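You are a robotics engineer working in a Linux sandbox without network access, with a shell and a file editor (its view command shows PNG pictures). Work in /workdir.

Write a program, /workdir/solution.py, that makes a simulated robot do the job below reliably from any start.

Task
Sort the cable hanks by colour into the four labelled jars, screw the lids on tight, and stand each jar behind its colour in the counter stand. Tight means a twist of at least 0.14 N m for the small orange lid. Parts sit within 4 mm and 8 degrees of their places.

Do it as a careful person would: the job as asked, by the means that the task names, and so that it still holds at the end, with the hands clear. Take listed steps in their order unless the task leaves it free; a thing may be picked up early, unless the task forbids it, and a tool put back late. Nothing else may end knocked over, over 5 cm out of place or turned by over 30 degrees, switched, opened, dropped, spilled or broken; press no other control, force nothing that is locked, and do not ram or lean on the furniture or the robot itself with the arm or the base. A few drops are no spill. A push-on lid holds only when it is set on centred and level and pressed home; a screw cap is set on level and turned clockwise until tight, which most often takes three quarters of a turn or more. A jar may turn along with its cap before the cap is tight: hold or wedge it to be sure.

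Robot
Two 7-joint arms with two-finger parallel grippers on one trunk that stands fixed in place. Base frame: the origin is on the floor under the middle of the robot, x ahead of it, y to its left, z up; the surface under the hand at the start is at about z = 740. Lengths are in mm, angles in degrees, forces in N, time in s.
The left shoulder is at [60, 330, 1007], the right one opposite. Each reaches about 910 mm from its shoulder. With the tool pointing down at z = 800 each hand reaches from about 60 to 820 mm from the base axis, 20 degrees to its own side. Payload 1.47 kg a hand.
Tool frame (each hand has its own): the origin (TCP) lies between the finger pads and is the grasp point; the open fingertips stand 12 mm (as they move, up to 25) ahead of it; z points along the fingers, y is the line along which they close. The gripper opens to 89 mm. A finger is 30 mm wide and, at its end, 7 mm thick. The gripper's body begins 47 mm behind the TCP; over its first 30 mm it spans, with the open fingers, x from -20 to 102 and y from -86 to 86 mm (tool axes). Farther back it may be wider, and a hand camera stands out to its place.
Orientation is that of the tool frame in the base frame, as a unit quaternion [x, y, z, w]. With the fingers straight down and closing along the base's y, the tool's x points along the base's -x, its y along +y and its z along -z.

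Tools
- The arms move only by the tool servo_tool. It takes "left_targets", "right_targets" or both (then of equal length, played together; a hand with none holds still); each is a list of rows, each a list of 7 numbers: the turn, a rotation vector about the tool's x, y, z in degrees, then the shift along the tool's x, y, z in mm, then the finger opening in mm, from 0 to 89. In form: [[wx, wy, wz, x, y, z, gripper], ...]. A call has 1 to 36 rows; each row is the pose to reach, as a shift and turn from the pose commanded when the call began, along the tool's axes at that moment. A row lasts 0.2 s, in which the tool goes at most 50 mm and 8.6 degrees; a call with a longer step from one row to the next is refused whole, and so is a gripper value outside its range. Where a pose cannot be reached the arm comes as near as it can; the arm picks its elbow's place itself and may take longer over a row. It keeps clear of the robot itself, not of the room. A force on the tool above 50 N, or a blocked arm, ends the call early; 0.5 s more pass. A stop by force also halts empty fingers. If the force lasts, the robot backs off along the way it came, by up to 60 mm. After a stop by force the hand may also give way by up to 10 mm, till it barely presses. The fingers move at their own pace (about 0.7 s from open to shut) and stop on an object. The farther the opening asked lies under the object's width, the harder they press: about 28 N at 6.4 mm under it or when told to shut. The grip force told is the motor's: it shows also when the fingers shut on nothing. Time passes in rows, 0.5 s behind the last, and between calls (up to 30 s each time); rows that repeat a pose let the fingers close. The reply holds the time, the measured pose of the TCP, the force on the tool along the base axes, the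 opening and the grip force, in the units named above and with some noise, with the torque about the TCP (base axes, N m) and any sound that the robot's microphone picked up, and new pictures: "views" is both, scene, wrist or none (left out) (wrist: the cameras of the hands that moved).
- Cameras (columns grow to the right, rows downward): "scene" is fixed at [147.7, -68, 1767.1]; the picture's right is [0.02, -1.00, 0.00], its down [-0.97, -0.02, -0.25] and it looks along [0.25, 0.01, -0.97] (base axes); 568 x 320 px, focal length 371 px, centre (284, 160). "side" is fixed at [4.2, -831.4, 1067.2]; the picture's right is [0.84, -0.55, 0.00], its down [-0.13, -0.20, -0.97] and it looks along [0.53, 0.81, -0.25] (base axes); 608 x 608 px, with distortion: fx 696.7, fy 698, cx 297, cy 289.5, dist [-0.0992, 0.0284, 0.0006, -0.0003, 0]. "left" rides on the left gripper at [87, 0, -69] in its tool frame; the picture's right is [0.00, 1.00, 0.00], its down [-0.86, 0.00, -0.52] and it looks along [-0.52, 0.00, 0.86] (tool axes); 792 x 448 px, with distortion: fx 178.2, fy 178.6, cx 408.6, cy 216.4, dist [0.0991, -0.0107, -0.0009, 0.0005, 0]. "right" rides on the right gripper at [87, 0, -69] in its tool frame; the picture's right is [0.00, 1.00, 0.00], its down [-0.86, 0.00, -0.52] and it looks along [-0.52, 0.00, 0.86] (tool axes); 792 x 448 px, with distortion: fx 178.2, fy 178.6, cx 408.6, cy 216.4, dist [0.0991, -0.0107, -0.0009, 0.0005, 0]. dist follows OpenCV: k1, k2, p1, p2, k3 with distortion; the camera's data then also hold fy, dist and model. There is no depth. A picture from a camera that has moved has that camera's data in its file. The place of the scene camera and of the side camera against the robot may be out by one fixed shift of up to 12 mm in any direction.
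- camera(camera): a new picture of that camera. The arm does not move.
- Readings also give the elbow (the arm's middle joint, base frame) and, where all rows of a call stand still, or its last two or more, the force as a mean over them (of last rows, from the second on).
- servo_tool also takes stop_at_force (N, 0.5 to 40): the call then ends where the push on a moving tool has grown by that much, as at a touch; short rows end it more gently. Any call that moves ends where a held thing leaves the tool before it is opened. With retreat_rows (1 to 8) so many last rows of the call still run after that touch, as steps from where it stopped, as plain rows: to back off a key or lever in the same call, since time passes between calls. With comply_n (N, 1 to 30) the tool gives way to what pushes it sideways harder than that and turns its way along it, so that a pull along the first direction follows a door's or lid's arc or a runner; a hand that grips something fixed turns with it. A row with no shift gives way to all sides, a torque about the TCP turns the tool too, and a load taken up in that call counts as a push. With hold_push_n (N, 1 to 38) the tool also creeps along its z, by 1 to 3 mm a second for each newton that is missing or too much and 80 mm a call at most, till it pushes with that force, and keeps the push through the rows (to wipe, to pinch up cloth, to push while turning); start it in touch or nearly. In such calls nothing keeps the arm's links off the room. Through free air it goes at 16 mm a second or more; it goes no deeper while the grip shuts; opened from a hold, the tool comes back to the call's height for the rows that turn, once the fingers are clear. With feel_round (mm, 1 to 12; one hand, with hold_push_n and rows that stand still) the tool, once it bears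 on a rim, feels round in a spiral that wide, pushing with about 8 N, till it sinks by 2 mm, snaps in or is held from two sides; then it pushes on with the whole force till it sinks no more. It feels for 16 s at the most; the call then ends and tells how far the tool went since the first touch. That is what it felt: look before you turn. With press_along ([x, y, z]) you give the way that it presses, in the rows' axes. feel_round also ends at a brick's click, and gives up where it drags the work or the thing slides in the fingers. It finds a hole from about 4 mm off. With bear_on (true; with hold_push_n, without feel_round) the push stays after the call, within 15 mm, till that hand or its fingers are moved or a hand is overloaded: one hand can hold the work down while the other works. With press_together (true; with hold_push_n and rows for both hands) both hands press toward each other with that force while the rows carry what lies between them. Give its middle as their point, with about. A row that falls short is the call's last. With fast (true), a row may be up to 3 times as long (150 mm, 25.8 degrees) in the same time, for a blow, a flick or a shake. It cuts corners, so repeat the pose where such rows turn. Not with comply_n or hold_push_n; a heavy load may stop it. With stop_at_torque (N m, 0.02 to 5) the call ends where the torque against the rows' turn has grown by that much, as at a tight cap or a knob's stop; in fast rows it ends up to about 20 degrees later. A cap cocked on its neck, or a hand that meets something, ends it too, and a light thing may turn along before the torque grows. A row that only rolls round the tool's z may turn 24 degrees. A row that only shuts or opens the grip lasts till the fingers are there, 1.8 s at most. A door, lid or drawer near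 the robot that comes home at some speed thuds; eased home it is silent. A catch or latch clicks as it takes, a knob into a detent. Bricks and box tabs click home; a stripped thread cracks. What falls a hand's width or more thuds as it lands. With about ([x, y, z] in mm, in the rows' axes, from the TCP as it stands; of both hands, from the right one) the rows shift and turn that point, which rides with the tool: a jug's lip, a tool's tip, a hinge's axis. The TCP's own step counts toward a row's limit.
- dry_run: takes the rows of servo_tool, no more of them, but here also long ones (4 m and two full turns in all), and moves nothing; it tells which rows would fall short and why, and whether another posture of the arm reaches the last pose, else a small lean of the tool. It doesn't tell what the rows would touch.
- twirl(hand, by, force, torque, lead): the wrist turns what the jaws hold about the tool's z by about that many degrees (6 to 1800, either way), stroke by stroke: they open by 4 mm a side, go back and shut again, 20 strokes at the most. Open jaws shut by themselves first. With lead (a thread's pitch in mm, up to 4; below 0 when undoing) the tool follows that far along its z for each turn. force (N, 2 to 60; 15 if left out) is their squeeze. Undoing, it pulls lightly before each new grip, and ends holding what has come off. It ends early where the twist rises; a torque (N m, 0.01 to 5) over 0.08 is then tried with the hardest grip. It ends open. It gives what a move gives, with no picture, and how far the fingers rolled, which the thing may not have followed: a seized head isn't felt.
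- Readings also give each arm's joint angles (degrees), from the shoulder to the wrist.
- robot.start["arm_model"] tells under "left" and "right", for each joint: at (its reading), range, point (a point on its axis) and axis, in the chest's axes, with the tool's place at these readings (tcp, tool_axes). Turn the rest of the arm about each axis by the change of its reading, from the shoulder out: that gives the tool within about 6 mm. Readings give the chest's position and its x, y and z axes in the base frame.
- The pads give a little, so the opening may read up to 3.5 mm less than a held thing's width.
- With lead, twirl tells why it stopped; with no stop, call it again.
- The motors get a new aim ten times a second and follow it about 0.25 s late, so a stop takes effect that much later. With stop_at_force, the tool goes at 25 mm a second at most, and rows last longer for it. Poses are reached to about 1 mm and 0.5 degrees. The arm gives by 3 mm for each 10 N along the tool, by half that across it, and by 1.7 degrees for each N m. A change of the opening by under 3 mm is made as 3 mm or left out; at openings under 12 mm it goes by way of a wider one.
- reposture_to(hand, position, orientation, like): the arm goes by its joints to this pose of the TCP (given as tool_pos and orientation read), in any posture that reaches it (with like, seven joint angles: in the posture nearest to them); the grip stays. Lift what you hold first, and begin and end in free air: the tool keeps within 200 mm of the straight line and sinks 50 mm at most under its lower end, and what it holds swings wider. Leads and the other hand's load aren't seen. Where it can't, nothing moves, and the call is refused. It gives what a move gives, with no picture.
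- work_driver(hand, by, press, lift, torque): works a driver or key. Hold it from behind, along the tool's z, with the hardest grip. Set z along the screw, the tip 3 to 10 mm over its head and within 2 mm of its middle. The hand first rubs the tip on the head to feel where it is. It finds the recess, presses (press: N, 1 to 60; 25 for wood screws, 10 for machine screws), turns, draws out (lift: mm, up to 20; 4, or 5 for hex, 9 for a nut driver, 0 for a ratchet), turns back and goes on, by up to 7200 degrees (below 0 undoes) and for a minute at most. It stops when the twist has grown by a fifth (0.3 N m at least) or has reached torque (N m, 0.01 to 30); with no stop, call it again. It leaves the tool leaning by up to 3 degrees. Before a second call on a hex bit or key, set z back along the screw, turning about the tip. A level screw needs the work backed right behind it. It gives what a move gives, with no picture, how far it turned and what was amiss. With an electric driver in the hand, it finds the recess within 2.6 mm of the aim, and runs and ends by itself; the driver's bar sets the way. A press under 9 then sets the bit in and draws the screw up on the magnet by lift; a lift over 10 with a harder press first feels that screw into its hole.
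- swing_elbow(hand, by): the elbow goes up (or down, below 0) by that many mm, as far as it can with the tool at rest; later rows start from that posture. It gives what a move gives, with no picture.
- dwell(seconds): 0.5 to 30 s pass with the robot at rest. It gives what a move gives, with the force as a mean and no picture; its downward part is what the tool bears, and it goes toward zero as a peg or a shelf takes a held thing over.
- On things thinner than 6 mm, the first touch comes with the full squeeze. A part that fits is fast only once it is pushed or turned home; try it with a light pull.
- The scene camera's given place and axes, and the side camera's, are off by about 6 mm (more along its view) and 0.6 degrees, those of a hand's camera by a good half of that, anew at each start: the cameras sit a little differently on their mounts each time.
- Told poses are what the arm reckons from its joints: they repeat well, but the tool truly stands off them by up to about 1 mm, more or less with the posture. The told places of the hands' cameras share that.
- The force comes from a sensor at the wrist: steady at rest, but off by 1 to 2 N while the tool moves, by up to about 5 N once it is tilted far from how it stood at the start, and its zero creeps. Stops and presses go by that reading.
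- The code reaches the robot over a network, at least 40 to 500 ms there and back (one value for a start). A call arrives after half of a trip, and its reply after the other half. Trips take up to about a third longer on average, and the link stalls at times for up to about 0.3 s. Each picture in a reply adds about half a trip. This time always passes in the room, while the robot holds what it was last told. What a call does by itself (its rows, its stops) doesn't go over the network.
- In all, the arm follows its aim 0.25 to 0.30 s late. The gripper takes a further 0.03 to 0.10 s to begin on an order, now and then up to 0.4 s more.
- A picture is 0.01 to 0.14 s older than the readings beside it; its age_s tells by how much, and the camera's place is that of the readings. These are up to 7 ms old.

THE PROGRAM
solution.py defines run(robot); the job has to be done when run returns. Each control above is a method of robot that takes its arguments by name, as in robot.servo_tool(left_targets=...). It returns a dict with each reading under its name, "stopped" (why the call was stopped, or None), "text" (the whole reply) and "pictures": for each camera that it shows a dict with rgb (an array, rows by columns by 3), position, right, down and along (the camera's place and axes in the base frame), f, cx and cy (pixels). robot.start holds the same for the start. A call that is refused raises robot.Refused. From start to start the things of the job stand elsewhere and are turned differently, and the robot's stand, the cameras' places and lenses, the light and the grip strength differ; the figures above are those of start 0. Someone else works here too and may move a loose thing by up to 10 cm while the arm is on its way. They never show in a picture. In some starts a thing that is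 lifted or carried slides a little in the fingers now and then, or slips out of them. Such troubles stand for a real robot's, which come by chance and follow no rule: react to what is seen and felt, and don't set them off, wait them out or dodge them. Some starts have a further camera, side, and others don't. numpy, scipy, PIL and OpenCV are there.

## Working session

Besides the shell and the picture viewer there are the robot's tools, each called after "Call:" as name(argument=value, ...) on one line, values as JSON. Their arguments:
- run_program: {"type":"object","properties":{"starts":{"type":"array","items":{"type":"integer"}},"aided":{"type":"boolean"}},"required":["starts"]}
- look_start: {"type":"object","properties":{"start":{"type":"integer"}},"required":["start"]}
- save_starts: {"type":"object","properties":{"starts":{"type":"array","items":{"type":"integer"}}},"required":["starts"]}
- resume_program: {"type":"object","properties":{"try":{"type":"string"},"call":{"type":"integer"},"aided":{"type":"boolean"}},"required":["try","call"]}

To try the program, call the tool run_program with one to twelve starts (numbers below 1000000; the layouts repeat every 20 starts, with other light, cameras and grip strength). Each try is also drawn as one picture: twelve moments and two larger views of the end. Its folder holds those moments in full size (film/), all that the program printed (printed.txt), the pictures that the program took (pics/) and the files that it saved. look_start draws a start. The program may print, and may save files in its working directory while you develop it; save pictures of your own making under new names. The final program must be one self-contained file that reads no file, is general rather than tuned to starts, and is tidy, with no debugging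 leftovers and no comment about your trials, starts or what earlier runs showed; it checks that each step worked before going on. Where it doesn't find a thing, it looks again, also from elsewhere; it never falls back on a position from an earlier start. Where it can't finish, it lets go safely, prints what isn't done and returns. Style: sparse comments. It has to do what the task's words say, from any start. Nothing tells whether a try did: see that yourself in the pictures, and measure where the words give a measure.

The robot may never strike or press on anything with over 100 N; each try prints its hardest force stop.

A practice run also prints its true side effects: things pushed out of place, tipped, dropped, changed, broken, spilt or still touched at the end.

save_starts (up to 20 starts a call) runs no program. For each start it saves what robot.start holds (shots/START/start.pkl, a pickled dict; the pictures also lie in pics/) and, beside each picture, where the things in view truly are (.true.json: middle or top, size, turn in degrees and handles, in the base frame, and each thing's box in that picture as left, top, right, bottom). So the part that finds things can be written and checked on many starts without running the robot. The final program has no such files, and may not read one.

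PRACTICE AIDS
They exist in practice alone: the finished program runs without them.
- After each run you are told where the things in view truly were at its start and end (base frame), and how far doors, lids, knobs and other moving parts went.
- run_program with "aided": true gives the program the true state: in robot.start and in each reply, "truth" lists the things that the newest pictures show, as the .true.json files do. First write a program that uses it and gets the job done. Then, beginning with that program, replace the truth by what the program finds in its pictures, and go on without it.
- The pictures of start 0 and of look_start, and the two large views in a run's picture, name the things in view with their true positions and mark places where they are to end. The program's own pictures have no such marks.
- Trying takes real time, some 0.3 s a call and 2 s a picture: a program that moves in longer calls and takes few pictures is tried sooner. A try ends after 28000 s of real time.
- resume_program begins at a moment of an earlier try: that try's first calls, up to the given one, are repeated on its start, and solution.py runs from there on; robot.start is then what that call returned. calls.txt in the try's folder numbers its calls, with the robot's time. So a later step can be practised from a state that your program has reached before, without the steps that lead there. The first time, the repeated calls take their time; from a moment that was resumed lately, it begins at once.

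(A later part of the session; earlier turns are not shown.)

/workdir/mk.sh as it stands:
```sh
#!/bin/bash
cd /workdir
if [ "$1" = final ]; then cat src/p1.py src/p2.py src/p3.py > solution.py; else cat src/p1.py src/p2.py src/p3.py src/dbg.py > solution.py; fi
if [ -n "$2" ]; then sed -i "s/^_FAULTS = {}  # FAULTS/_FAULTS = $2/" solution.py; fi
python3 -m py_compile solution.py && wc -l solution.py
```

```bash
cd /workdir; sed -n 1,300p src/p3.py
```

```text
class Job:
    STATIONS = ((-110, 150), (-190, 290), (-50, 300), (-210, 60))
    HANK_GRIP_ALONG, HANK_GRIP_HEIGHT, HANK_BELOW_GRIP, HANK_HOVER = 47.0, 31.0, 19.0, JAR_RIM + 130
    HOLD_HEIGHT, HOLD_TILT, HOLD_AHEAD = MAT + 67, 80.0, 6.0
    SCREW_HEIGHT, STROKE, THREAD_PITCH, TIGHT = JAR_RIM + 10, 90.0, 3.3, 0.22
    OVER_STAND = STAND_TOP - MAT + 20

    def __init__(self, robot):
        self.rig = Rig(robot)
        self.world, self.arms, self.eyes = self.rig.world, self.rig.arms, Eyes(self.rig)
        self.setbacks, self.patience, self.surveyed, self.dice = 0, 24, False, np.random.default_rng(0)

    def run(self):
        world, jars = self.world, self.world.jars.values()
        self.find_bench()
        if not self.persist(self.sort_hank, lambda: not world.hanks and min(j.hanks for j in jars) >= HANKS_PER_JAR):
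            if world.hanks or len(world.standing()) < len(COLOURS):
                return
        if self.persist(self.cap_jar, lambda: all(jar.tight for jar in jars)):
            self.persist(self.stand_jar, lambda: all(jar.placed for jar in jars))

    def find_bench(self):
        robot = self.rig.robot
        pictures = robot.start['pictures'].values()
        for arm in self.arms:
            arm.go(at_height(arm.pose, max(arm.pose[2], TRAVEL + 70)))
        for shift in (0, -70, 140, 70):
            if self.eyes.orient(pictures):
                break
            for arm in self.arms:
                arm.go(arm.pose + (shift, 0, 0, 0, 0))
            pictures = [robot.camera(camera=name)['pictures'][name] for name in ('left', 'right', 'scene')]
        else:
            self.world.stand = None
            raise Trouble('the stand was not found')
        for arm in self.arms:
            arm.unwind()

    def persist(self, step, finished):
        """Repeats a step until a fresh survey shows it finished, recovering from trouble on the way."""
        self.setbacks = 0
        for _ in range(40):
            try:
                if self.setbacks:
                    self.recover()
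                elif not self.world.holes or finished() and not self.surveyed:
                    self.survey()
                if finished():
                    return True
                self.surveyed = False
                step()
                self.setbacks = 0
            except Trouble as trouble:
                print(f'Setback: {trouble}.')
                self.setbacks, self.patience = self.setbacks + 1, self.patience - 1
                if self.setbacks > 5 or self.patience < 0:
                    break
        return False

    def recover(self):
        self.withdraw()
        for arm in self.arms:
            if arm.load and self.setbacks > 2:
                self.put_down(arm, arm.load.origin)
        self.survey()

    def withdraw(self):
        """Takes both hands clear, the one that holds a jar from the side last."""
        for arm in sorted(self.arms, key=lambda a: a.pose[4]):
            if arm.load and isinstance(arm.load.thing, Jar):
                self.return_jar(arm)
            if not arm.load and not arm.opening:
                arm.fingers(min(89, arm.read('gripper_width') + 14))
            arm.rest()

    def put_down(self, arm, pose):
        arm.go(*arm.routes([[at_height(pose, pose[2] + 25)]], REST)[0])
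        arm.go(at_height(arm.pose, pose[2]), touch=3, step=5)
        self.let_go(arm, min(89, arm.read('gripper_width') + 16))
        arm.rest()

    def finish(self):
        if self.world.stand is None:
            return
        for _ in range(3):
            with suppress(Trouble):
                self.withdraw()
                for arm in self.arms:
                    if arm.load:
                        self.put_down(arm, arm.load.origin)
                break

    def report(self):
        for jar in self.world.jars.values():
            if jar.hanks < HANKS_PER_JAR or any(hank.colour == jar.colour for hank in self.world.hanks):
                print(f'Not done: not all {jar.colour} hanks are known to be in their jar.')
            if not jar.tight:
                print(f'Not done: the lid of the {jar.colour} jar is not tight.')
            if not jar.placed:
                print(f'Not done: the {jar.colour} jar is not in the stand.')

    def survey(self):
        """Each hand turns on the spot over its half of the bench; after setbacks it also looks from elsewhere."""
        shots = []
        for arm in self.arms:
            shots += self.sweep(arm, self.STATIONS[0])
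            if self.setbacks > 1:
                with suppress(OutOfReach):
                    shots += self.sweep(arm, self.STATIONS[1 + (self.setbacks - 2) % 3])
        self.eyes.take_stock(shots)
        if not self.world.holes:
            raise Trouble('the labels of the stand could not be read')
        if len(self.world.standing()) < len(COLOURS):
            raise Trouble('a jar is missing')
        self.surveyed = True

    def sweep(self, arm, station):
        ahead, aside, swing = grid((0, 30, 60), (-40, 0, 40), (-135, 135, -105, 105, -60, 60)).T
        spots = self.world.at(np.c_[station[0] + ahead, arm.side * (station[1] + aside)])[:, None]
        goals = make_pose(spots, TRAVEL + 35, arm.radial(spots) + np.outer(swing, np.linspace(-1, 1, 4)))
        _, _, path = self.choose(goals, 89, [arm], cost=(ahead + abs(aside) - 2 * abs(swing) + 270) / 40)
        shots = []
        for leg in (path[:4], *path[4:, None]):
            arm.go(*leg)
            shots.append(self.eyes.shoot(arm))
        return shots

    def variety(self, count):
        """Random costs that make a retry differ from the attempt before it."""
        return self.dice.uniform(0, 0.5 * max(self.setbacks - 1, 0), count)

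    def choose(self, goals, opening, arms=None, cost=0.0, **options):
        """The arm, the index and the path that best reach one of several lists of goals."""
        place, cost = goals[0, :, :2], cost + self.variety(len(goals))
        for arm in arms or sorted((a for a in self.arms if not a.load), key=lambda a: length(place - a.shoulder).max()):
            arm.other.rest()
            score, index, path = arm.plan(goals, opening, cost=cost, **options)
            if score < -2.5 and not arm.resting():
                arm.rest()
                score, index, path = arm.plan(goals, opening, cost=cost, **options)
            if np.isfinite(score):
                return arm, index, path
        raise OutOfReach(f'no arm has a clear way to {place[-1].round()}')

    def grasp(self, arm, pose, widths, thing):
        arm.go(at_height(pose, pose[2] + 32))
        arm.lower(pose, 9 if isinstance(thing, Hank) else 4)
        width, arm.opening = arm.fingers(widths[0] - 8), 0
        if not widths[0] < width < widths[1]:
            raise Trouble(f'the {arm.name} hand did not close on what it reached for')
        arm.load = Load(thing, pose.copy())

    def let_go(self, arm, opening):
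        arm.load = None
        arm.fingers(opening)

    def sort_hank(self):
        world, loaded = self.world, [arm for arm in self.arms if arm.load]
        if not loaded and not world.hanks:
            raise Trouble('a hank is missing')
        busy = max(self.arms, key=lambda arm: length(arm.pose - arm.rest_pose()))
        if loaded:
            hank = loaded[0].load.thing
        else:
            order = [(busy.side * v < 0, -u) for u, v in (world.offset(hank.xy) for hank in world.hanks)]
            hank = world.hanks[sorted(range(len(order)), key=order.__getitem__)[self.setbacks // 2 % len(order)]]
        try:
            self.put_hank(loaded[0] if loaded else self.take_hank(hank))
        except OutOfReach:
            self.make_room(world.jars[hank.colour].xy if any(arm.load for arm in self.arms) else hank.xy)

    def hank_grasp(self, hank, heading, tilt):
        """The fingers take the hank near its end and lean over it, so that it can be swung to hang straight down."""
        heading = heading + wrap(2 * (hank.heading - heading)) / 2
        xy = hank.xy + self.HANK_GRIP_ALONG * unit(heading)
        floor = max(self.world.floor(spot) for spot in np.reshape(xy, (-1, 2)))
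        return make_pose(xy, floor + self.HANK_GRIP_HEIGHT, heading, tilt)

    def take_hank(self, hank):
        turn, tilt = grid((0, 180), (-35, -25, -15)).T
        goals = self.hank_grasp(hank, hank.heading + turn, tilt)[:, None]
        crowded = any(length(other.xy - hank.xy) < 52 for other in self.world.hanks if other is not hank)
        opening = 35 if crowded else 48
        arm, _, path = self.choose(goals, opening, but=hank.xy, cost=(tilt + 35) / 20)
        arm.go(*path[:-1], at_height(path[-1], JAR_RIM + 60), opening=opening)
        self.eyes.see_hank(arm, hank)
        self.grasp(arm, self.hank_grasp(hank, *path[-1, 3:]), (8, 36), hank)
        self.world.hanks.remove(hank)
        arm.go(at_height(arm.pose, TRAVEL))
        return arm

    def put_hank(self, arm):
        hank, origin = arm.load.thing, arm.load.origin
        jar = self.world.jars[hank.colour]
        headings, tilts = grid(np.arange(-180, 180, 12), (15, 35)).T

        def entry(heading, z, aside=(0, 0)):
            offset = (aside[0] - self.HANK_BELOW_GRIP) * unit(heading) + aside[1] * unit(heading + 90)
            return make_pose(jar.xy + offset, z, heading, origin[4] + 90)

        low = JAR_RIM + 32
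        goals = [looking_down(jar.xy, headings, tilts), entry(headings, self.HANK_HOVER), entry(headings, low)]
        _, _, path = self.choose(np.stack(goals, 1), 48, [arm], tilts / 40, but=jar.xy, height=TRAVEL + 15)
        arm.go(*path[:4])
        self.eyes.see_jar(arm, jar)
        heading = path[-1, 3]
        for aside in ((0, 0), (9, 0), (-9, 0), (0, 7), (0, -7), (18, 0), (-18, 0)):
            arm.go(entry(heading, self.HANK_HOVER, aside))
            if not arm.go(entry(heading, low, aside), touch=2.5, step=5) or arm.pose[2] < low + 8:
                break
            arm.go(at_height(arm.pose, self.HANK_HOVER))
        else:
            raise Trouble(f'the hank does not go into the {jar.colour} jar')
        self.let_go(arm, 48)
        jar.hanks += 1
        arm.go(at_height(arm.pose, TRAVEL))

    def cap_jar(self):
        for arm in self.arms:
            arm.rest()
        loaded = [arm for arm in self.arms if arm.load]
        turners = loaded or [arm for arm in self.arms if self.world.lids and np.isfinite(self.best_lid(arm)[0])]
        pairs = [(jar, arm.other) for jar in self.world.standing() for arm in self.arms
                 if not jar.tight and (arm in turners if jar.lid is None else not loaded)]
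        try:
            jar, holder = self.prepare_hold(pairs)
        except OutOfReach:
            if loaded or not self.world.lids:
                raise
            return self.free_lid(self.world.lids[self.setbacks % len(self.world.lids)])
        arm = holder.other
        if jar.lid is None and not arm.load:
            self.take_lid(arm)
        heading = self.hold_jar(holder, jar)
        self.screw(arm, jar, self.seat_lid(arm, jar, heading + self.STROKE / 2))
        arm.fingers(76)
        arm.rest()
        holder.fingers(80)
        holder.rest()

    def prepare_hold(self, pairs):
        """Chooses a jar and the hand that holds it. A jar that stands awkwardly is shifted first."""
        options = [self.best_hold(jar, holder, jar.xy[None]) for jar, holder in pairs]
        if all(option[0] < -2.2 for option in options):
            options += [self.best_hold(jar, holder, np.vstack([jar.xy, self.open_spots(jar.xy)]))
                        for jar, holder in pairs]
        for score, jar, holder, spot, _ in sorted(options, key=lambda option: -option[0]):
            if np.isfinite(score):
                with suppress(OutOfReach):
                    if length(spot - jar.xy) > 1:
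                        self.shift_jar(jar, spot)
                    return jar, holder
        raise OutOfReach('no lid can be brought to a jar that is held')

    def hold_goals(self, spot, heading):
        place = spot - self.HOLD_AHEAD * unit(heading)
        return np.stack([looking_down(spot, heading, 15), make_pose(place, TRAVEL, heading, self.HOLD_TILT),
                         make_pose(place, self.HOLD_HEIGHT, heading, self.HOLD_TILT)], -2)

    def best_hold(self, jar, holder, spots):
        """How this hand best holds the jar at one of the spots while the other one turns its lid."""
        turner = holder.other
        index, swing = grid(range(len(spots)), np.r_[-100:-29:12, 30:101:12]).T
        spots = spots[index.astype(int)]
        heading, way = holder.radial(spots) + swing, length(spots - jar.xy)
        scores, links = holder.rate(holder.routes(self.hold_goals(spots, heading)), 80, jar.xy)
        scores -= way / 200 + 0.5 * (way > 1) + self.variety(len(way))
        fit = np.flatnonzero(np.isfinite(scores))
        if len(fit):
            first, last = heading[fit] + self.STROKE / 2, heading[fit] - self.STROKE / 2
            goals = [looking_down(spots[fit], first, 0), make_pose(spots[fit], JAR_RIM + 70, first),
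                     make_pose(spots[fit], self.SCREW_HEIGHT, first), make_pose(spots[fit], self.SCREW_HEIGHT, last)]
            scores[fit] += turner.rate(turner.routes(np.stack(goals, 1), TRAVEL + 20), 70, jar.xy, links[fit])[0]
        best = np.argmax(scores)
        return scores[best], jar, holder, spots[best], heading[best]

    def lid_grasp(self, top, heading, tilt=0.0):
        return make_pose(top[:2], max(top[2] + 7, self.world.floor(top) + 22) + abs(tilt) / 6, heading, tilt)

    def best_lid(self, arm):
        headings = np.arange(-180.0, 180, 20)
        plans = [(*arm.plan(self.lid_grasp(lid, headings)[:, None], 78, but=lid,
                            cost=length(lid[:2] - arm.shoulder) / 100 + self.variety(len(headings))), lid)
                 for lid in self.world.lids]
        return max(plans, key=lambda plan: plan[0])

    def take_lid(self, arm):
        score, _, path, lid = self.best_lid(arm)
        if not np.isfinite(score):
            raise OutOfReach(f'the {arm.name} arm reaches no lid')
        self.pick_lid(arm, lid, path)

    def free_lid(self, lid):
        """Lays a lid that lies awkwardly down in the open, if need be with leaning fingers."""
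        spots = self.open_spots(lid[:2])
        heading, turn, tilt = grid(np.arange(-180, 180, 20), (-60, 0, 60), (-30, -15, 0, 15, 30)).T
        take = self.lid_grasp(lid, heading, tilt)
        for spot in spots[length(spots - lid[:2]) > 40][:9:3]:
```

```bash
cd /workdir; sed -n 300,530p src/p3.py; cat src/dbg.py
```

```text
        for spot in spots[length(spots - lid[:2]) > 40][:9:3]:
            put = self.lid_grasp(lifted(spot, MAT + LID_HEIGHT), heading + turn, tilt)
            goals = np.stack([take, at_height(take, TRAVEL), at_height(put, TRAVEL), put], 1)
            with suppress(OutOfReach):
                arm, _, path = self.choose(goals, 78, but=lid, cost=abs(tilt) / 20)
                self.pick_lid(arm, lid, path[:4])
                self.put_down(arm, path[-1])
                return self.world.lids.append(lifted(spot, MAT + LID_HEIGHT))
        self.make_room(lid[:2])

    def pick_lid(self, arm, lid, path):
        arm.go(*path[:-1], at_height(path[-1], path[-1, 2] + 32), opening=78)
        top, _ = self.eyes.see_lid(arm, lid)
        if length(top[:2] - lid[:2]) > 9:
            raise Trouble('the lid has moved')
        self.grasp(arm, self.lid_grasp(lifted(top[:2], lid[2]), *path[-1, 3:]), (54, 62), 'lid')
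        self.world.lids = [other for other in self.world.lids if other is not lid]
        arm.rest()

    def hold_jar(self, holder, jar):
        """Grips a jar from the side where it stands. Gives the hand's heading."""
        score, *_, heading = self.best_hold(jar, holder, jar.xy[None])
        if not np.isfinite(score):
            raise OutOfReach(f'the {holder.name} hand cannot hold the {jar.colour} jar')
        path = holder.routes(self.hold_goals(jar.xy, heading)[None])[0]
        holder.go(*path[:4], opening=80)
        self.eyes.see_jar(holder, jar)
        _, above, pose = self.hold_goals(jar.xy, path[-1, 3])
        holder.go(above, at_height(pose, JAR_RIM + 50))
        holder.lower(pose, 4)
        if not 48 < holder.fingers(0) < 58:
            raise Trouble(f'the fingers did not close on the {jar.colour} jar')
        return heading

    def seat_lid(self, arm, jar, heading):
        """Gets the lid to sit level on the jar's thread. Gives the pose from which to turn it."""
        path = arm.routes([[looking_down(jar.xy, heading, 0)]], TRAVEL + 20)[0]
        heading = path[-1, 3]
        arm.go(*path)
        self.eyes.see_jar(arm, jar)
        for _ in range(3):
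            if arm.load:
                pose = self.level_load(arm, make_pose(jar.xy, JAR_RIM + 60, heading), LID_HEIGHT)
                pose[2] += JAR_RIM
                self.insert(arm, pose, JAR_RIM, 8, 1.2)
                self.let_go(arm, 72)
                jar.lid, jar.turned = lifted(jar.xy, JAR_RIM + 8), 0.0
            else:
                arm.go(make_pose(jar.xy, JAR_RIM + 70, heading), make_pose(jar.xy, JAR_RIM + 35, heading), opening=72)
            top, axis = self.eyes.see_lid(arm, lifted(jar.xy, jar.lid[2]))
            if jar.turned > 90 or top[2] < JAR_RIM + 11 and length(axis[:2]) < 0.08:
                return make_pose(top[:2], self.SCREW_HEIGHT, heading)
            self.grasp(arm, self.lid_grasp(top, heading), (54, 62), 'lid')
        raise Trouble(f'the lid does not sit level on the {jar.colour} jar')

    def level_load(self, arm, pose, height):
        """Measures how the load with a lid on top sits in the fingers.

        Gives the pose that holds it upright over the place of the given pose, with its bottom at a height of zero.
        """
        aim, pose = pose[:2].copy(), pose.copy()
        for _ in range(3):
            arm.go(pose)
            top, axis = self.eyes.see_lid(arm, arm.pose[:3] + (0, 0, 6 if height > LID_HEIGHT else -6))
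            lean = np.degrees(axis[:2] @ unit(pose[3]))
            if abs(lean) < 2.5:
                break
            pose[4] += lean
        pose[:3] = arm.pose[:3] + lifted(aim, height) - top
        return pose

    def insert(self, arm, pose, edge, depth, stride):
        """Lowers the load into place from the pose in which it would rest on an edge.

        Where it catches, the torque tells on which side, and the next try is a stride toward that side.
        """
        pose, above, sunk, last = pose.copy(), pose[2] + 4, pose[2] - 0.7 * depth, np.zeros(2)
        arm.lower(at_height(pose, above), 2)
        for _ in range(12):
            arm.settle(at_height(pose, above))
            idle = arm.feel()
            arm.go(at_height(pose, pose[2] - depth - 6), touch=3, step=3)
            if arm.pose[2] > sunk:
                force, torque = arm.feel(hold_push_n=5, press_along=(-arm.rotation[2]).tolist()) - idle
            if arm.pose[2] <= sunk:
                arm.go(at_height(arm.pose, pose[2] - depth - 6), touch=3, step=3)
                return
            side = unit(bearing((edge - arm.pose[2]) * force[:2] + 1000 * np.array([-torque[1], torque[0]])))
            if side @ last < -0.3:
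                stride *= 0.7
            pose[:2], last = pose[:2] + stride * side, side
            arm.go(at_height(arm.pose, above))
        raise Trouble(f'what the {arm.name} hand holds does not go into its place')

    def screw(self, arm, jar, start):
        """Turns the lid stroke by stroke until it binds, then by small steps until the twist shows it tight."""
        binding, torque = False, 0.0
        for _ in range(11):
            arm.fingers(69)
            arm.servo([[0, 0, part * (arm.pose[3] - start[3]) / 4, 0, 0, 0, 69] for part in range(1, 5)])
            arm.go(start)
            idle = arm.read('ft_torque')[2]
            if not 54 < arm.fingers(0) < 62:
                raise Trouble(f'the fingers did not close on the lid of the {jar.colour} jar')
            binding = binding or self.twist(arm, self.STROKE, 0.8, stop_at_torque=0.1)
            for _ in range(15 * bool(binding)):
                if torque >= self.TIGHT or start[3] - arm.pose[3] > self.STROKE + 5:
                    break
                self.twist(arm, 3, 0)
                torque = min(arm.read('ft_torque')[2], arm.feel()[1, 2]) - idle
            binding = binding and not 0 < abs(torque) < 0.06
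            jar.turned += start[3] - arm.pose[3]
            if torque >= self.TIGHT:
                break
        else:
            raise Trouble(f'the lid of the {jar.colour} jar does not tighten')
        if jar.turned < 180:
            self.twist(arm, arm.pose[3] - start[3], 0)
            jar.turned = 0.0
            raise Trouble(f'the lid of the {jar.colour} jar binds too early')
        jar.tight, jar.lid = True, lifted(jar.xy, CAPPED_TOP)

    def twist(self, arm, angle, push, **options):
        """Turns the lid clockwise, following its thread."""
        angles = np.linspace(0, angle, int(abs(angle) / 9.5) + 2)[1:]
        return arm.servo([[0, 0, a, 0, 0, push + self.THREAD_PITCH * a / 360, 0] for a in angles], **options)

    def open_spots(self, place):
        """Spots on the mat for the thing at this place; roomy ones near the middle come first."""
        world, offsets = self.world, grid(np.arange(-225, -79, 20), np.arange(-250, 251, 25))
        spots = world.at(offsets)
        room = world.clearance(lifted(spots, MAT), world.posts(place) + (0, 0, 20, 0))
        order = np.argsort(0.2 * np.abs(offsets[:, 1]) + 0.1 * length(spots - place) - np.minimum(room, 70))
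        return spots[order[room[order] > JAR_RADIUS + 14]]

    def make_room(self, place):
        """Shifts the jar nearest to a place that no hand gets at, to an open spot toward the middle."""
        jar = min((jar for jar in self.world.standing() if not jar.placed), key=lambda j: length(j.xy - place))
        spots = self.open_spots(jar.xy)
        for spot in spots[length(spots - place) > length(jar.xy - place) + 50][:12:2]:
            with suppress(OutOfReach):
                return self.shift_jar(jar, spot)
        raise OutOfReach(f'the {jar.colour} jar cannot be moved out of the way')

    def lane(self, jar, target, lift):
        """A waypoint and a lift that take a jar to the target clear of the other things."""
        world = self.world
        vias = np.vstack([(jar.xy + target) / 2, world.at(grid(np.arange(-250, 1, 15), np.arange(-300, 301, 15)))])
        part = np.linspace(0, 1, 25)[:, None, None]
        track = np.concatenate([jar.xy + part * (vias - jar.xy), target + part * (vias - target)])
        posts = world.posts(jar.xy)
        for height in (lift, max(lift, self.OVER_STAND)):
            tall = posts[posts[:, 3] > MAT + height - 3]
            room = (length(track[:, :, None] - tall[:, :2]) - tall[:, 2]).min(2) - LID_RADIUS
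            if height < STAND_TOP - MAT:
                room = np.minimum(room, world.clearance(lifted(track, MAT), []) - LID_RADIUS)
            need = min(14, room[[0, 25]].min() - 1)
            cost = np.where(room.min(0) > need, length(vias - jar.xy) + length(vias - target), np.inf)
            if np.isfinite(cost.min()):
                return vias[np.argmin(cost)], height
        return vias[0], PLACED_TOP - MAT + 12

    def fetch_jar(self, jar, target, lift):
        """Takes a jar from above and carries it low to the target. Gives the arm."""
        grip = JAR_RIM - 18 if jar.lid is None else max(jar.lid[2] - 6, JAR_RIM - 3)
        via, height = self.lane(jar, target, lift)
        first, turn, tilt = grid(np.arange(-180, 180, 20), (-60, -30, 0, 30, 60), (0, 15, 30)).T
        stops = [(jar.xy, JAR_RIM + 70 - grip, 0), (jar.xy, 0, 0), (jar.xy, height, 0), (via, height, 0.5),
                 (target, height, 1), (target, lift, 1), (target, 0, 1)]
        goals = [make_pose(xy, grip + up, first + part * turn, tilt) for xy, up, part in stops]
        goals = np.stack([looking_down(jar.xy, first, tilt), *goals], 1)
        arm, _, path = self.choose(goals, 72, but=jar.xy, cost=tilt / 40)
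        arm.go(*path[:4], opening=76)
        self.eyes.see_jar(arm, jar)
        path[4:7, :2] = jar.xy
        arm.go(path[4])
        self.grasp(arm, path[5], (48, 62), jar)
        arm.go(*path[6:-1], step=25)
        return arm

    def shift_jar(self, jar, spot):
        self.set_jar_down(self.fetch_jar(jar, spot, 6))

    def return_jar(self, arm):
        jar, origin = arm.load.thing, arm.load.origin
        jar.xy = arm.pose[:2]
        via, height = self.lane(jar, origin[:2], self.OVER_STAND)
        first, last = at_height(np.array([arm.pose, origin]), origin[2] + height)
        arm.go(first, make_pose(via, *(first + last)[2:] / 2), last, step=25)
        self.set_jar_down(arm)

    def set_jar_down(self, arm):
        arm.go(at_height(arm.pose, arm.load.origin[2] - 3), touch=3, step=4)
        arm.load.thing.xy = arm.pose[:2]
        self.let_go(arm, 76)
        arm.rest()

    def stand_jar(self):
        world = self.world
        waiting = sorted((jar for jar in world.standing() if not jar.placed),
                         key=lambda jar: length(world.offset(jar.xy) - world.holes[jar.colour]))
        jar = waiting[self.setbacks // 2 % len(waiting)]
        hole = world.at(world.holes[jar.colour])
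        try:
            arm = self.fetch_jar(jar, hole, self.OVER_STAND)
        except OutOfReach:
            return self.make_room(jar.xy)
        pose = self.level_load(arm, make_pose(hole, *arm.pose[2:]), CAPPED_TOP - MAT)
        pose[2] += STAND_TOP
        self.insert(arm, pose, STAND_TOP, STAND_TOP - STAND_FLOOR, -2.0)
        self.let_go(arm, 72)
        jar.xy, jar.lid, jar.placed = hole, lifted(hole, PLACED_TOP), True
        with suppress(FellShort):
            arm.go(at_height(arm.pose, TRAVEL), step=30)


def run(robot):
    job = Job(robot)
    try:
        job.run()
    except Trouble as trouble:
        print(f'Stopped: {trouble}.')
    job.finish()
    job.report()


# ---- development hooks
import pickle as _pk, time as _tm, traceback as _tb, builtins as _bi
_LOG = open('log.txt', 'w')
def log(*a): _bi.print(*a, file=_LOG, flush=True)
def print(*a): log('PRINT', *a); _bi.print(*a)
def _f(v, n=0): return '[' + ' '.join(f'{x:.{n}f}' for x in np.ravel(v)) + ']'
class _Limit(Exception): pass
_LIMIT = 2400
_n = [0]; _prev = {}; _T = [[]]
def _who(k=3):
    return '/'.join([f.name for f in _tb.extract_stack()[:-2] if f.name[0] not in '_<' and f.name not in ('run', 'run_path', 'persist', 'servo', 'call', 'look', 'main')][-k:])
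def _track(T, arm):
    _T[0] = T
    for t in T:
        old = _prev.get(t['name'], [])
        if old and min(np.linalg.norm(np.array(t['centre']) - o['centre']) + abs(t['tilt'] - o['tilt']) / 2 for o in old) > 1.9:
            rel = (np.array(t['centre']) - arm.read('tool_pos')) @ arm.rotation
            log('      >', t['name'], _f(t['centre'], 1), 'yaw', t['yaw'], 'tilt', t['tilt'], 'rel', _f(rel))
    for nme in {t['name'] for t in T}:
        new = [t for t in T if t['name'] == nme]
        _prev[nme] = new + [o for o in _prev.get(nme, []) if min(np.linalg.norm(np.array(t['centre']) - o['centre']) for t in new) > 3][:max(0, (4 if 'lid' in nme else 2 if 'hank' in nme else 1) - len(new))]
_call = Rig.call
_FAULTS = {}  # FAULTS
_rng = [None]
def _inject(rig, k):
    arm = [a for a in rig.arms if a.name + '_targets' in k][0]; rows = np.array(k[arm.name + '_targets'])
    if not arm.load or len(k) > 1 or len(rows) < 5 or length(rows[-1, 3:6] @ arm.rotation[:2].T) < 40: return k
    kind = {Hank: 'hank', Jar: 'jar', str: 'lid'}[type(arm.load.thing)]
    left, chance = _FAULTS.get(kind, (0, 0))
    if left < 1 or _rng[0].random() > chance: return k
    _FAULTS[kind] = (left - 1, chance); i = int(_rng[0].integers(0, len(rows) - 3))
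    rows = rows[:i + 3]; rows[i:, 6] = min(89, arm.read('gripper_width') + 10)
    log('INJECT', kind, i); _call(rig, 'servo_tool', **{arm.name + '_targets': rows.tolist()})
    if arm.pose[2] < TRAVEL - 5 and kind == 'jar': _call(rig, 'servo_tool', **{arm.name + '_targets': [[0, 0, 0, 0, 0, -z, 80] for z in (0, 20, 40, 60)]})
    return {arm.name + '_targets': [[0, 0, 0, 0, 0, 0, 0]]}
def _dcall(self, name, **k):
    _n[0] += 1
    if _FAULTS and name == 'servo_tool': k = _inject(self, k)
    try: out = _call(self, name, **k)
    except Trouble as e: log('REFUSED', e); raise
    r = self.state
    if r['time'] > _LIMIT: log('TIME LIMIT'); raise _Limit()
    arm = [a for a in self.arms if a.name + '_targets' in k or k.get('hand') == a.name][0]
    extra = [l[:170] for l in r['text'].split('\n') if not l.startswith(('time', 'left_', 'right_', 'chest', 'left joints', 'right joints', 'hardest', 'stops so far'))]
    log(f"{_n[0]} t{r['time']:.1f}", _who(), arm.name[0], _f(arm.pose, 1), 'q', _f(arm.read('joint angles')), 'F', _f(arm.read('force'), 1), 'T', _f(arm.read('ft_torque'), 2), 'w', arm.read('gripper_width'), extra or '')
    _track(r.get('truth', []), arm)
    return out
Rig.call = _dcall
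class _Robot:
    def __init__(s, robot): s.real = robot; s.last = None
    def __getattr__(s, k): return getattr(s.real, k)
    def camera(s, camera):
        _n[0] += 1; s.last = s.real.camera(camera=camera); return s.last
_shoot = Eyes.shoot
def _dshoot(self, arm):
    out = _shoot(self, arm); r = self.rig.robot.last; tag = _who(2).replace('/', '-')
    st = {k: v for k, v in self.rig.state.items() if k not in ('pictures', 'text', 'arm_model', 'truth')}
    _pk.dump(dict(pic=dict(out[1]), truth=r.get('truth'), state=st, cam=arm.name, tag=tag, load=bool(arm.load), mount=self.mounts[arm], grey=self.greys[arm]), open(f'{_n[0]:03d}_{tag}_{arm.name}.pkl', 'wb'))
    log(f"{_n[0]} t{r.get('time', 0):.1f} PIC", tag, arm.name[0]); _track(r.get('truth', []), arm)
    return out
Eyes.shoot = _dshoot
def _near(word, p):
    ts = [t for k, v in _prev.items() if word in k for t in v]
    return min(ts, key=lambda t: length(np.array(t['centre'])[:len(p)] - p)) if ts else dict(centre=[0, 0, 0], yaw=0, tilt=0, name='none')
def _stock(w):
    log('   STAND', _f(w.stand, 1), f'{w.angle:.2f}', {c: h[1] for c, h in w.holes.items()})
    log('   JARS', *[c + ' MISSING' if j.xy is None else c + _f(j.xy, 1) + ('' if not _prev else ('' if c in _near('jar', j.xy)['name'] else '!!') + _f(j.xy - _near('jar', j.xy)['centre'][:2], 1)) + ('' if j.lid is None else f'L{j.lid[2]:.0f}') + 'P' * bool(j.placed) for c, j in w.jars.items()])
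    log('   LIDS', *[_f(l - _near('lid', l)['centre'] - (0, 0, 8 * bool(_prev)), 1) for l in w.lids])
    log('   HANKS', len(w.hanks), *[h.colour[0] + ('' if not _prev or h.colour in _near('hank', h.xy)['name'] else '!!') + _f(h.xy - _near('hank', h.xy)['centre'][:2], 1) + '%.0f' % (wrap(2 * (h.heading - _near('hank', h.xy)['yaw'])) / 2) for h in w.hanks])
def _wrap(cls, name, after):
    old = getattr(cls, name)
    def _new(self, *a, **k):
        t0 = _tm.process_time(); out = old(self, *a, **k); after(self, out, _tm.process_time() - t0, *a, **k); return out
    setattr(cls, name, _new)
_wrap(Eyes, 'take_stock', lambda s, o, dt, shots: (log(f'   STOCK {dt:.1f}s mounts', *[_f(m, 1) for m in s.mounts.values()], *[_f(g) for g in s.greys.values()]), _stock(s.world)))
_wrap(Eyes, 'see_hank', lambda s, o, dt, arm, h: log('   SEE hank', _f(h.xy, 1), f'{h.heading:.0f}', 'err', _f(h.xy - _near('hank', h.xy)['centre'][:2], 1), '%.1f' % (wrap(2 * (h.heading - _near('hank', h.xy)['yaw'])) / 2)))
_wrap(Eyes, 'see_lid', lambda s, o, dt, arm, *a, **k: log('   SEE lid', _f(o[0], 1), 'axis', _f(np.degrees(o[1][:2]), 1), 'err', _f(o[0] - 8 * o[1] - _near('lid', o[0])['centre'], 1), 'true tilt', _near('lid', o[0])['tilt']))
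_wrap(Eyes, 'see_jar', lambda s, o, dt, arm, j: log('   SEE jar', j.colour, _f(j.xy, 1), 'err', _f(j.xy - _near('jar', j.xy)['centre'][:2], 1)))
_wrap(Job, 'prepare_hold', lambda s, o, dt, *a: log(f'   HOLD {dt:.1f}s', o[0].colour, o[1].name))
_wrap(Job, 'screw', lambda s, o, dt, arm, jar, *a: log('   SCREWED', jar.colour, round(jar.turned), _near('lid', jar.lid)['centre']))
_run = run
def run(robot):
    _rng[0] = np.random.default_rng(int(robot.start['pictures']['left']['rgb'].sum()))
    st = dict(robot.start); _pk.dump(st, open('start.pkl', 'wb'))
    for t in st.get('truth', []): _prev.setdefault(t['name'], []).append(t)
    try: _run(_Robot(robot))
    except _Limit: print('time limit')
    except Exception: log(_tb.format_exc()); raise
    log('END cpu', round(_tm.process_time()))
```

```bash
cd /workdir; mkdir -p src_v3; cp src/*.py src_v3/; ./mk.sh final
```

```text
1352 solution.py
```

Call:
run_program(starts=[401,406,412], aided=false)

```text
start 401: the program ran to its end; ended at 971 s after 553 calls; force stops 0; side effects: none; picture: runs/018_start401/film.png
truly, at the start (base frame, mm): white labelled jar middle [410.0, -324.0, 818.0], turned 170.0 degrees; white cable hank middle [394.0, 205.0, 762.0], turned 94.0 degrees; white cable hank middle [456.0, -435.0, 762.0], turned 94.0 degrees; pink labelled jar middle [423.0, 80.0, 818.0], turned -65.0 degrees; pink cable hank middle [270.0, 205.0, 762.0], turned 94.0 degrees; pink cable hank middle [332.0, -435.0, 762.0], turned 94.0 degrees; green labelled jar middle [371.0, -226.0, 818.0], turned 131.0 degrees; green cable hank middle [456.0, 205.0, 762.0], turned 94.0 degrees; green cable hank middle [270.0, -435.0, 762.0], turned 94.0 degrees; blue labelled jar middle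 [368.0, -15.0, 818.0], turned -15.0 degrees; blue cable hank middle [332.0, 205.0, 762.0], turned 94.0 degrees; blue cable hank middle [394.0, -435.0, 762.0], turned 94.0 degrees; small orange lid middle [278.0, 20.0, 756.0], turned 90.0 degrees; small orange lid middle [278.0, -70.0, 756.0], turned 120.0 degrees; small orange lid middle [278.0, -160.0, 756.0], turned 150.0 degrees; small orange lid middle [278.0, -250.0, 756.0], turned -180.0 degrees
truly, at the end (base frame, mm): white labelled jar middle [499.0, 0.0, 826.0], turned 94.0 degrees; white cable hank middle [508.0, -3.0, 815.0], turned 160.0 degrees; white cable hank middle [492.0, -5.0, 817.0], turned 161.0 degrees; pink labelled jar middle [499.0, -76.0, 826.0], turned -95.0 degrees; pink cable hank middle [493.0, -72.0, 815.0], turned -3.0 degrees; pink cable hank middle [507.0, -73.0, 817.0], turned -37.0 degrees; green labelled jar middle [497.0, -151.0, 826.0], turned 101.0 degrees; green cable hank middle [501.0, -141.0, 815.0], turned -111.0 degrees; green cable hank middle [499.0, -156.0, 817.0], turned -110.0 degrees; blue labelled jar middle [498.0, -228.0, 826.0], turned 44.0 degrees; blue cable hank middle [485.0, -226.0, 816.0], turned -165.0 degrees; blue cable hank middle [504.0, -221.0, 814.0], turned 7.0 degrees; small orange lid middle [498.0, -228.0, 891.0], turned -29.0 degrees; small orange lid middle [499.0, -76.0, 891.0], turned 151.0 degrees; small orange lid middle [497.0, -151.0, 891.0], turned -51.0 degrees; small orange lid middle [499.0, 0.0, 891.0], turned -168.0 degrees

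start 406: the program ran to its end; ended at 1097 s after 532 calls; force stops 0; side effects: none; picture: runs/018_start406/film.png
truly, at the start (base frame, mm): white labelled jar middle [537.0, -175.0, 818.0], turned 77.0 degrees; white cable hank middle [494.0, 355.0, 762.0], turned 94.0 degrees; white cable hank middle [556.0, -285.0, 762.0], turned 94.0 degrees; pink labelled jar middle [523.0, 230.0, 818.0], turned -65.0 degrees; pink cable hank middle [370.0, 355.0, 762.0], turned 94.0 degrees; pink cable hank middle [432.0, -285.0, 762.0], turned 94.0 degrees; green labelled jar middle [468.0, -65.0, 818.0], turned -40.0 degrees; green cable hank middle [556.0, 355.0, 762.0], turned 94.0 degrees; green cable hank middle [370.0, -285.0, 762.0], turned 94.0 degrees; blue labelled jar middle [471.0, 148.0, 818.0], turned 86.0 degrees; blue cable hank middle [432.0, 355.0, 762.0], turned 94.0 degrees; blue cable hank middle [494.0, -285.0, 762.0], turned 94.0 degrees; small orange lid middle [378.0, 170.0, 756.0], turned 90.0 degrees; small orange lid middle [378.0, 80.0, 756.0], turned 120.0 degrees; small orange lid middle [378.0, -10.0, 756.0], turned 150.0 degrees; small orange lid middle [378.0, -100.0, 756.0], turned -180.0 degrees
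truly, at the end (base frame, mm): white labelled jar middle [598.0, 149.0, 826.0], turned 145.0 degrees; white cable hank middle [587.0, 153.0, 815.0], turned -17.0 degrees; white cable hank middle [603.0, 151.0, 816.0], turned -42.0 degrees; pink labelled jar middle [599.0, 73.0, 826.0], turned -104.0 degrees; pink cable hank middle [596.0, 86.0, 816.0], turned 112.0 degrees; pink cable hank middle [603.0, 69.0, 814.0], turned -87.0 degrees; green labelled jar middle [599.0, -2.0, 826.0], turned -41.0 degrees; green cable hank middle [599.0, 4.0, 816.0], turned 57.0 degrees; green cable hank middle [603.0, -12.0, 816.0], turned -83.0 degrees; blue labelled jar middle [597.0, -79.0, 826.0], turned 147.0 degrees; blue cable hank middle [587.0, -70.0, 816.0], turned 160.0 degrees; blue cable hank middle [599.0, -79.0, 814.0], turned -29.0 degrees; small orange lid middle [599.0, 73.0, 891.0], turned -85.0 degrees; small orange lid middle [597.0, -79.0, 891.0], turned -133.0 degrees; small orange lid middle [598.0, 149.0, 891.0], turned 90.0 degrees; small orange lid middle [599.0, -2.0, 891.0], turned 14.0 degrees

start 412: the program ran to its end; ended at 906 s after 544 calls; force stops 0; side effects: none; picture: runs/018_start412/film.png
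truly, at the start (base frame, mm): white labelled jar middle [573.0, -110.0, 818.0], turned -90.0 degrees; white cable hank middle [544.0, 405.0, 762.0], turned 94.0 degrees; white cable hank middle [606.0, -235.0, 762.0], turned 94.0 degrees; pink labelled jar middle [563.0, 295.0, 818.0], turned 76.0 degrees; pink cable hank middle [420.0, 405.0, 762.0], turned 94.0 degrees; pink cable hank middle [482.0, -235.0, 762.0], turned 94.0 degrees; green labelled jar middle [518.0, -15.0, 818.0], turned -40.0 degrees; green cable hank middle [606.0, 405.0, 762.0], turned 94.0 degrees; green cable hank middle [420.0, -235.0, 762.0], turned 94.0 degrees; blue labelled jar middle [518.0, 185.0, 818.0], turned -15.0 degrees; blue cable hank middle [482.0, 405.0, 762.0], turned 94.0 degrees; blue cable hank middle [544.0, -235.0, 762.0], turned 94.0 degrees; small orange lid middle [428.0, 220.0, 756.0], turned 90.0 degrees; small orange lid middle [428.0, 130.0, 756.0], turned 120.0 degrees; small orange lid middle [428.0, 40.0, 756.0], turned 150.0 degrees; small orange lid middle [428.0, -50.0, 756.0], turned -180.0 degrees
truly, at the end (base frame, mm): white labelled jar middle [649.0, 200.0, 826.0], turned -117.0 degrees; white cable hank middle [648.0, 210.0, 815.0], turned -81.0 degrees; white cable hank middle [656.0, 196.0, 816.0], turned -92.0 degrees; pink labelled jar middle [648.0, 122.0, 826.0], turned 106.0 degrees; pink cable hank middle [653.0, 135.0, 816.0], turned 88.0 degrees; pink cable hank middle [641.0, 122.0, 816.0], turned 78.0 degrees; green labelled jar middle [650.0, 47.0, 826.0], turned -12.0 degrees; green cable hank middle [654.0, 42.0, 816.0], turned 5.0 degrees; green cable hank middle [652.0, 60.0, 816.0], turned -67.0 degrees; blue labelled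 jar middle [649.0, -30.0, 826.0], turned 45.0 degrees; blue cable hank middle [642.0, -25.0, 816.0], turned 106.0 degrees; blue cable hank middle [648.0, -43.0, 816.0], turned 114.0 degrees; small orange lid middle [649.0, -30.0, 891.0], turned -31.0 degrees; small orange lid middle [650.0, 47.0, 891.0], turned -174.0 degrees; small orange lid middle [649.0, 200.0, 891.0], turned 12.0 degrees; small orange lid middle [648.0, 122.0, 891.0], turned -55.0 degrees
```

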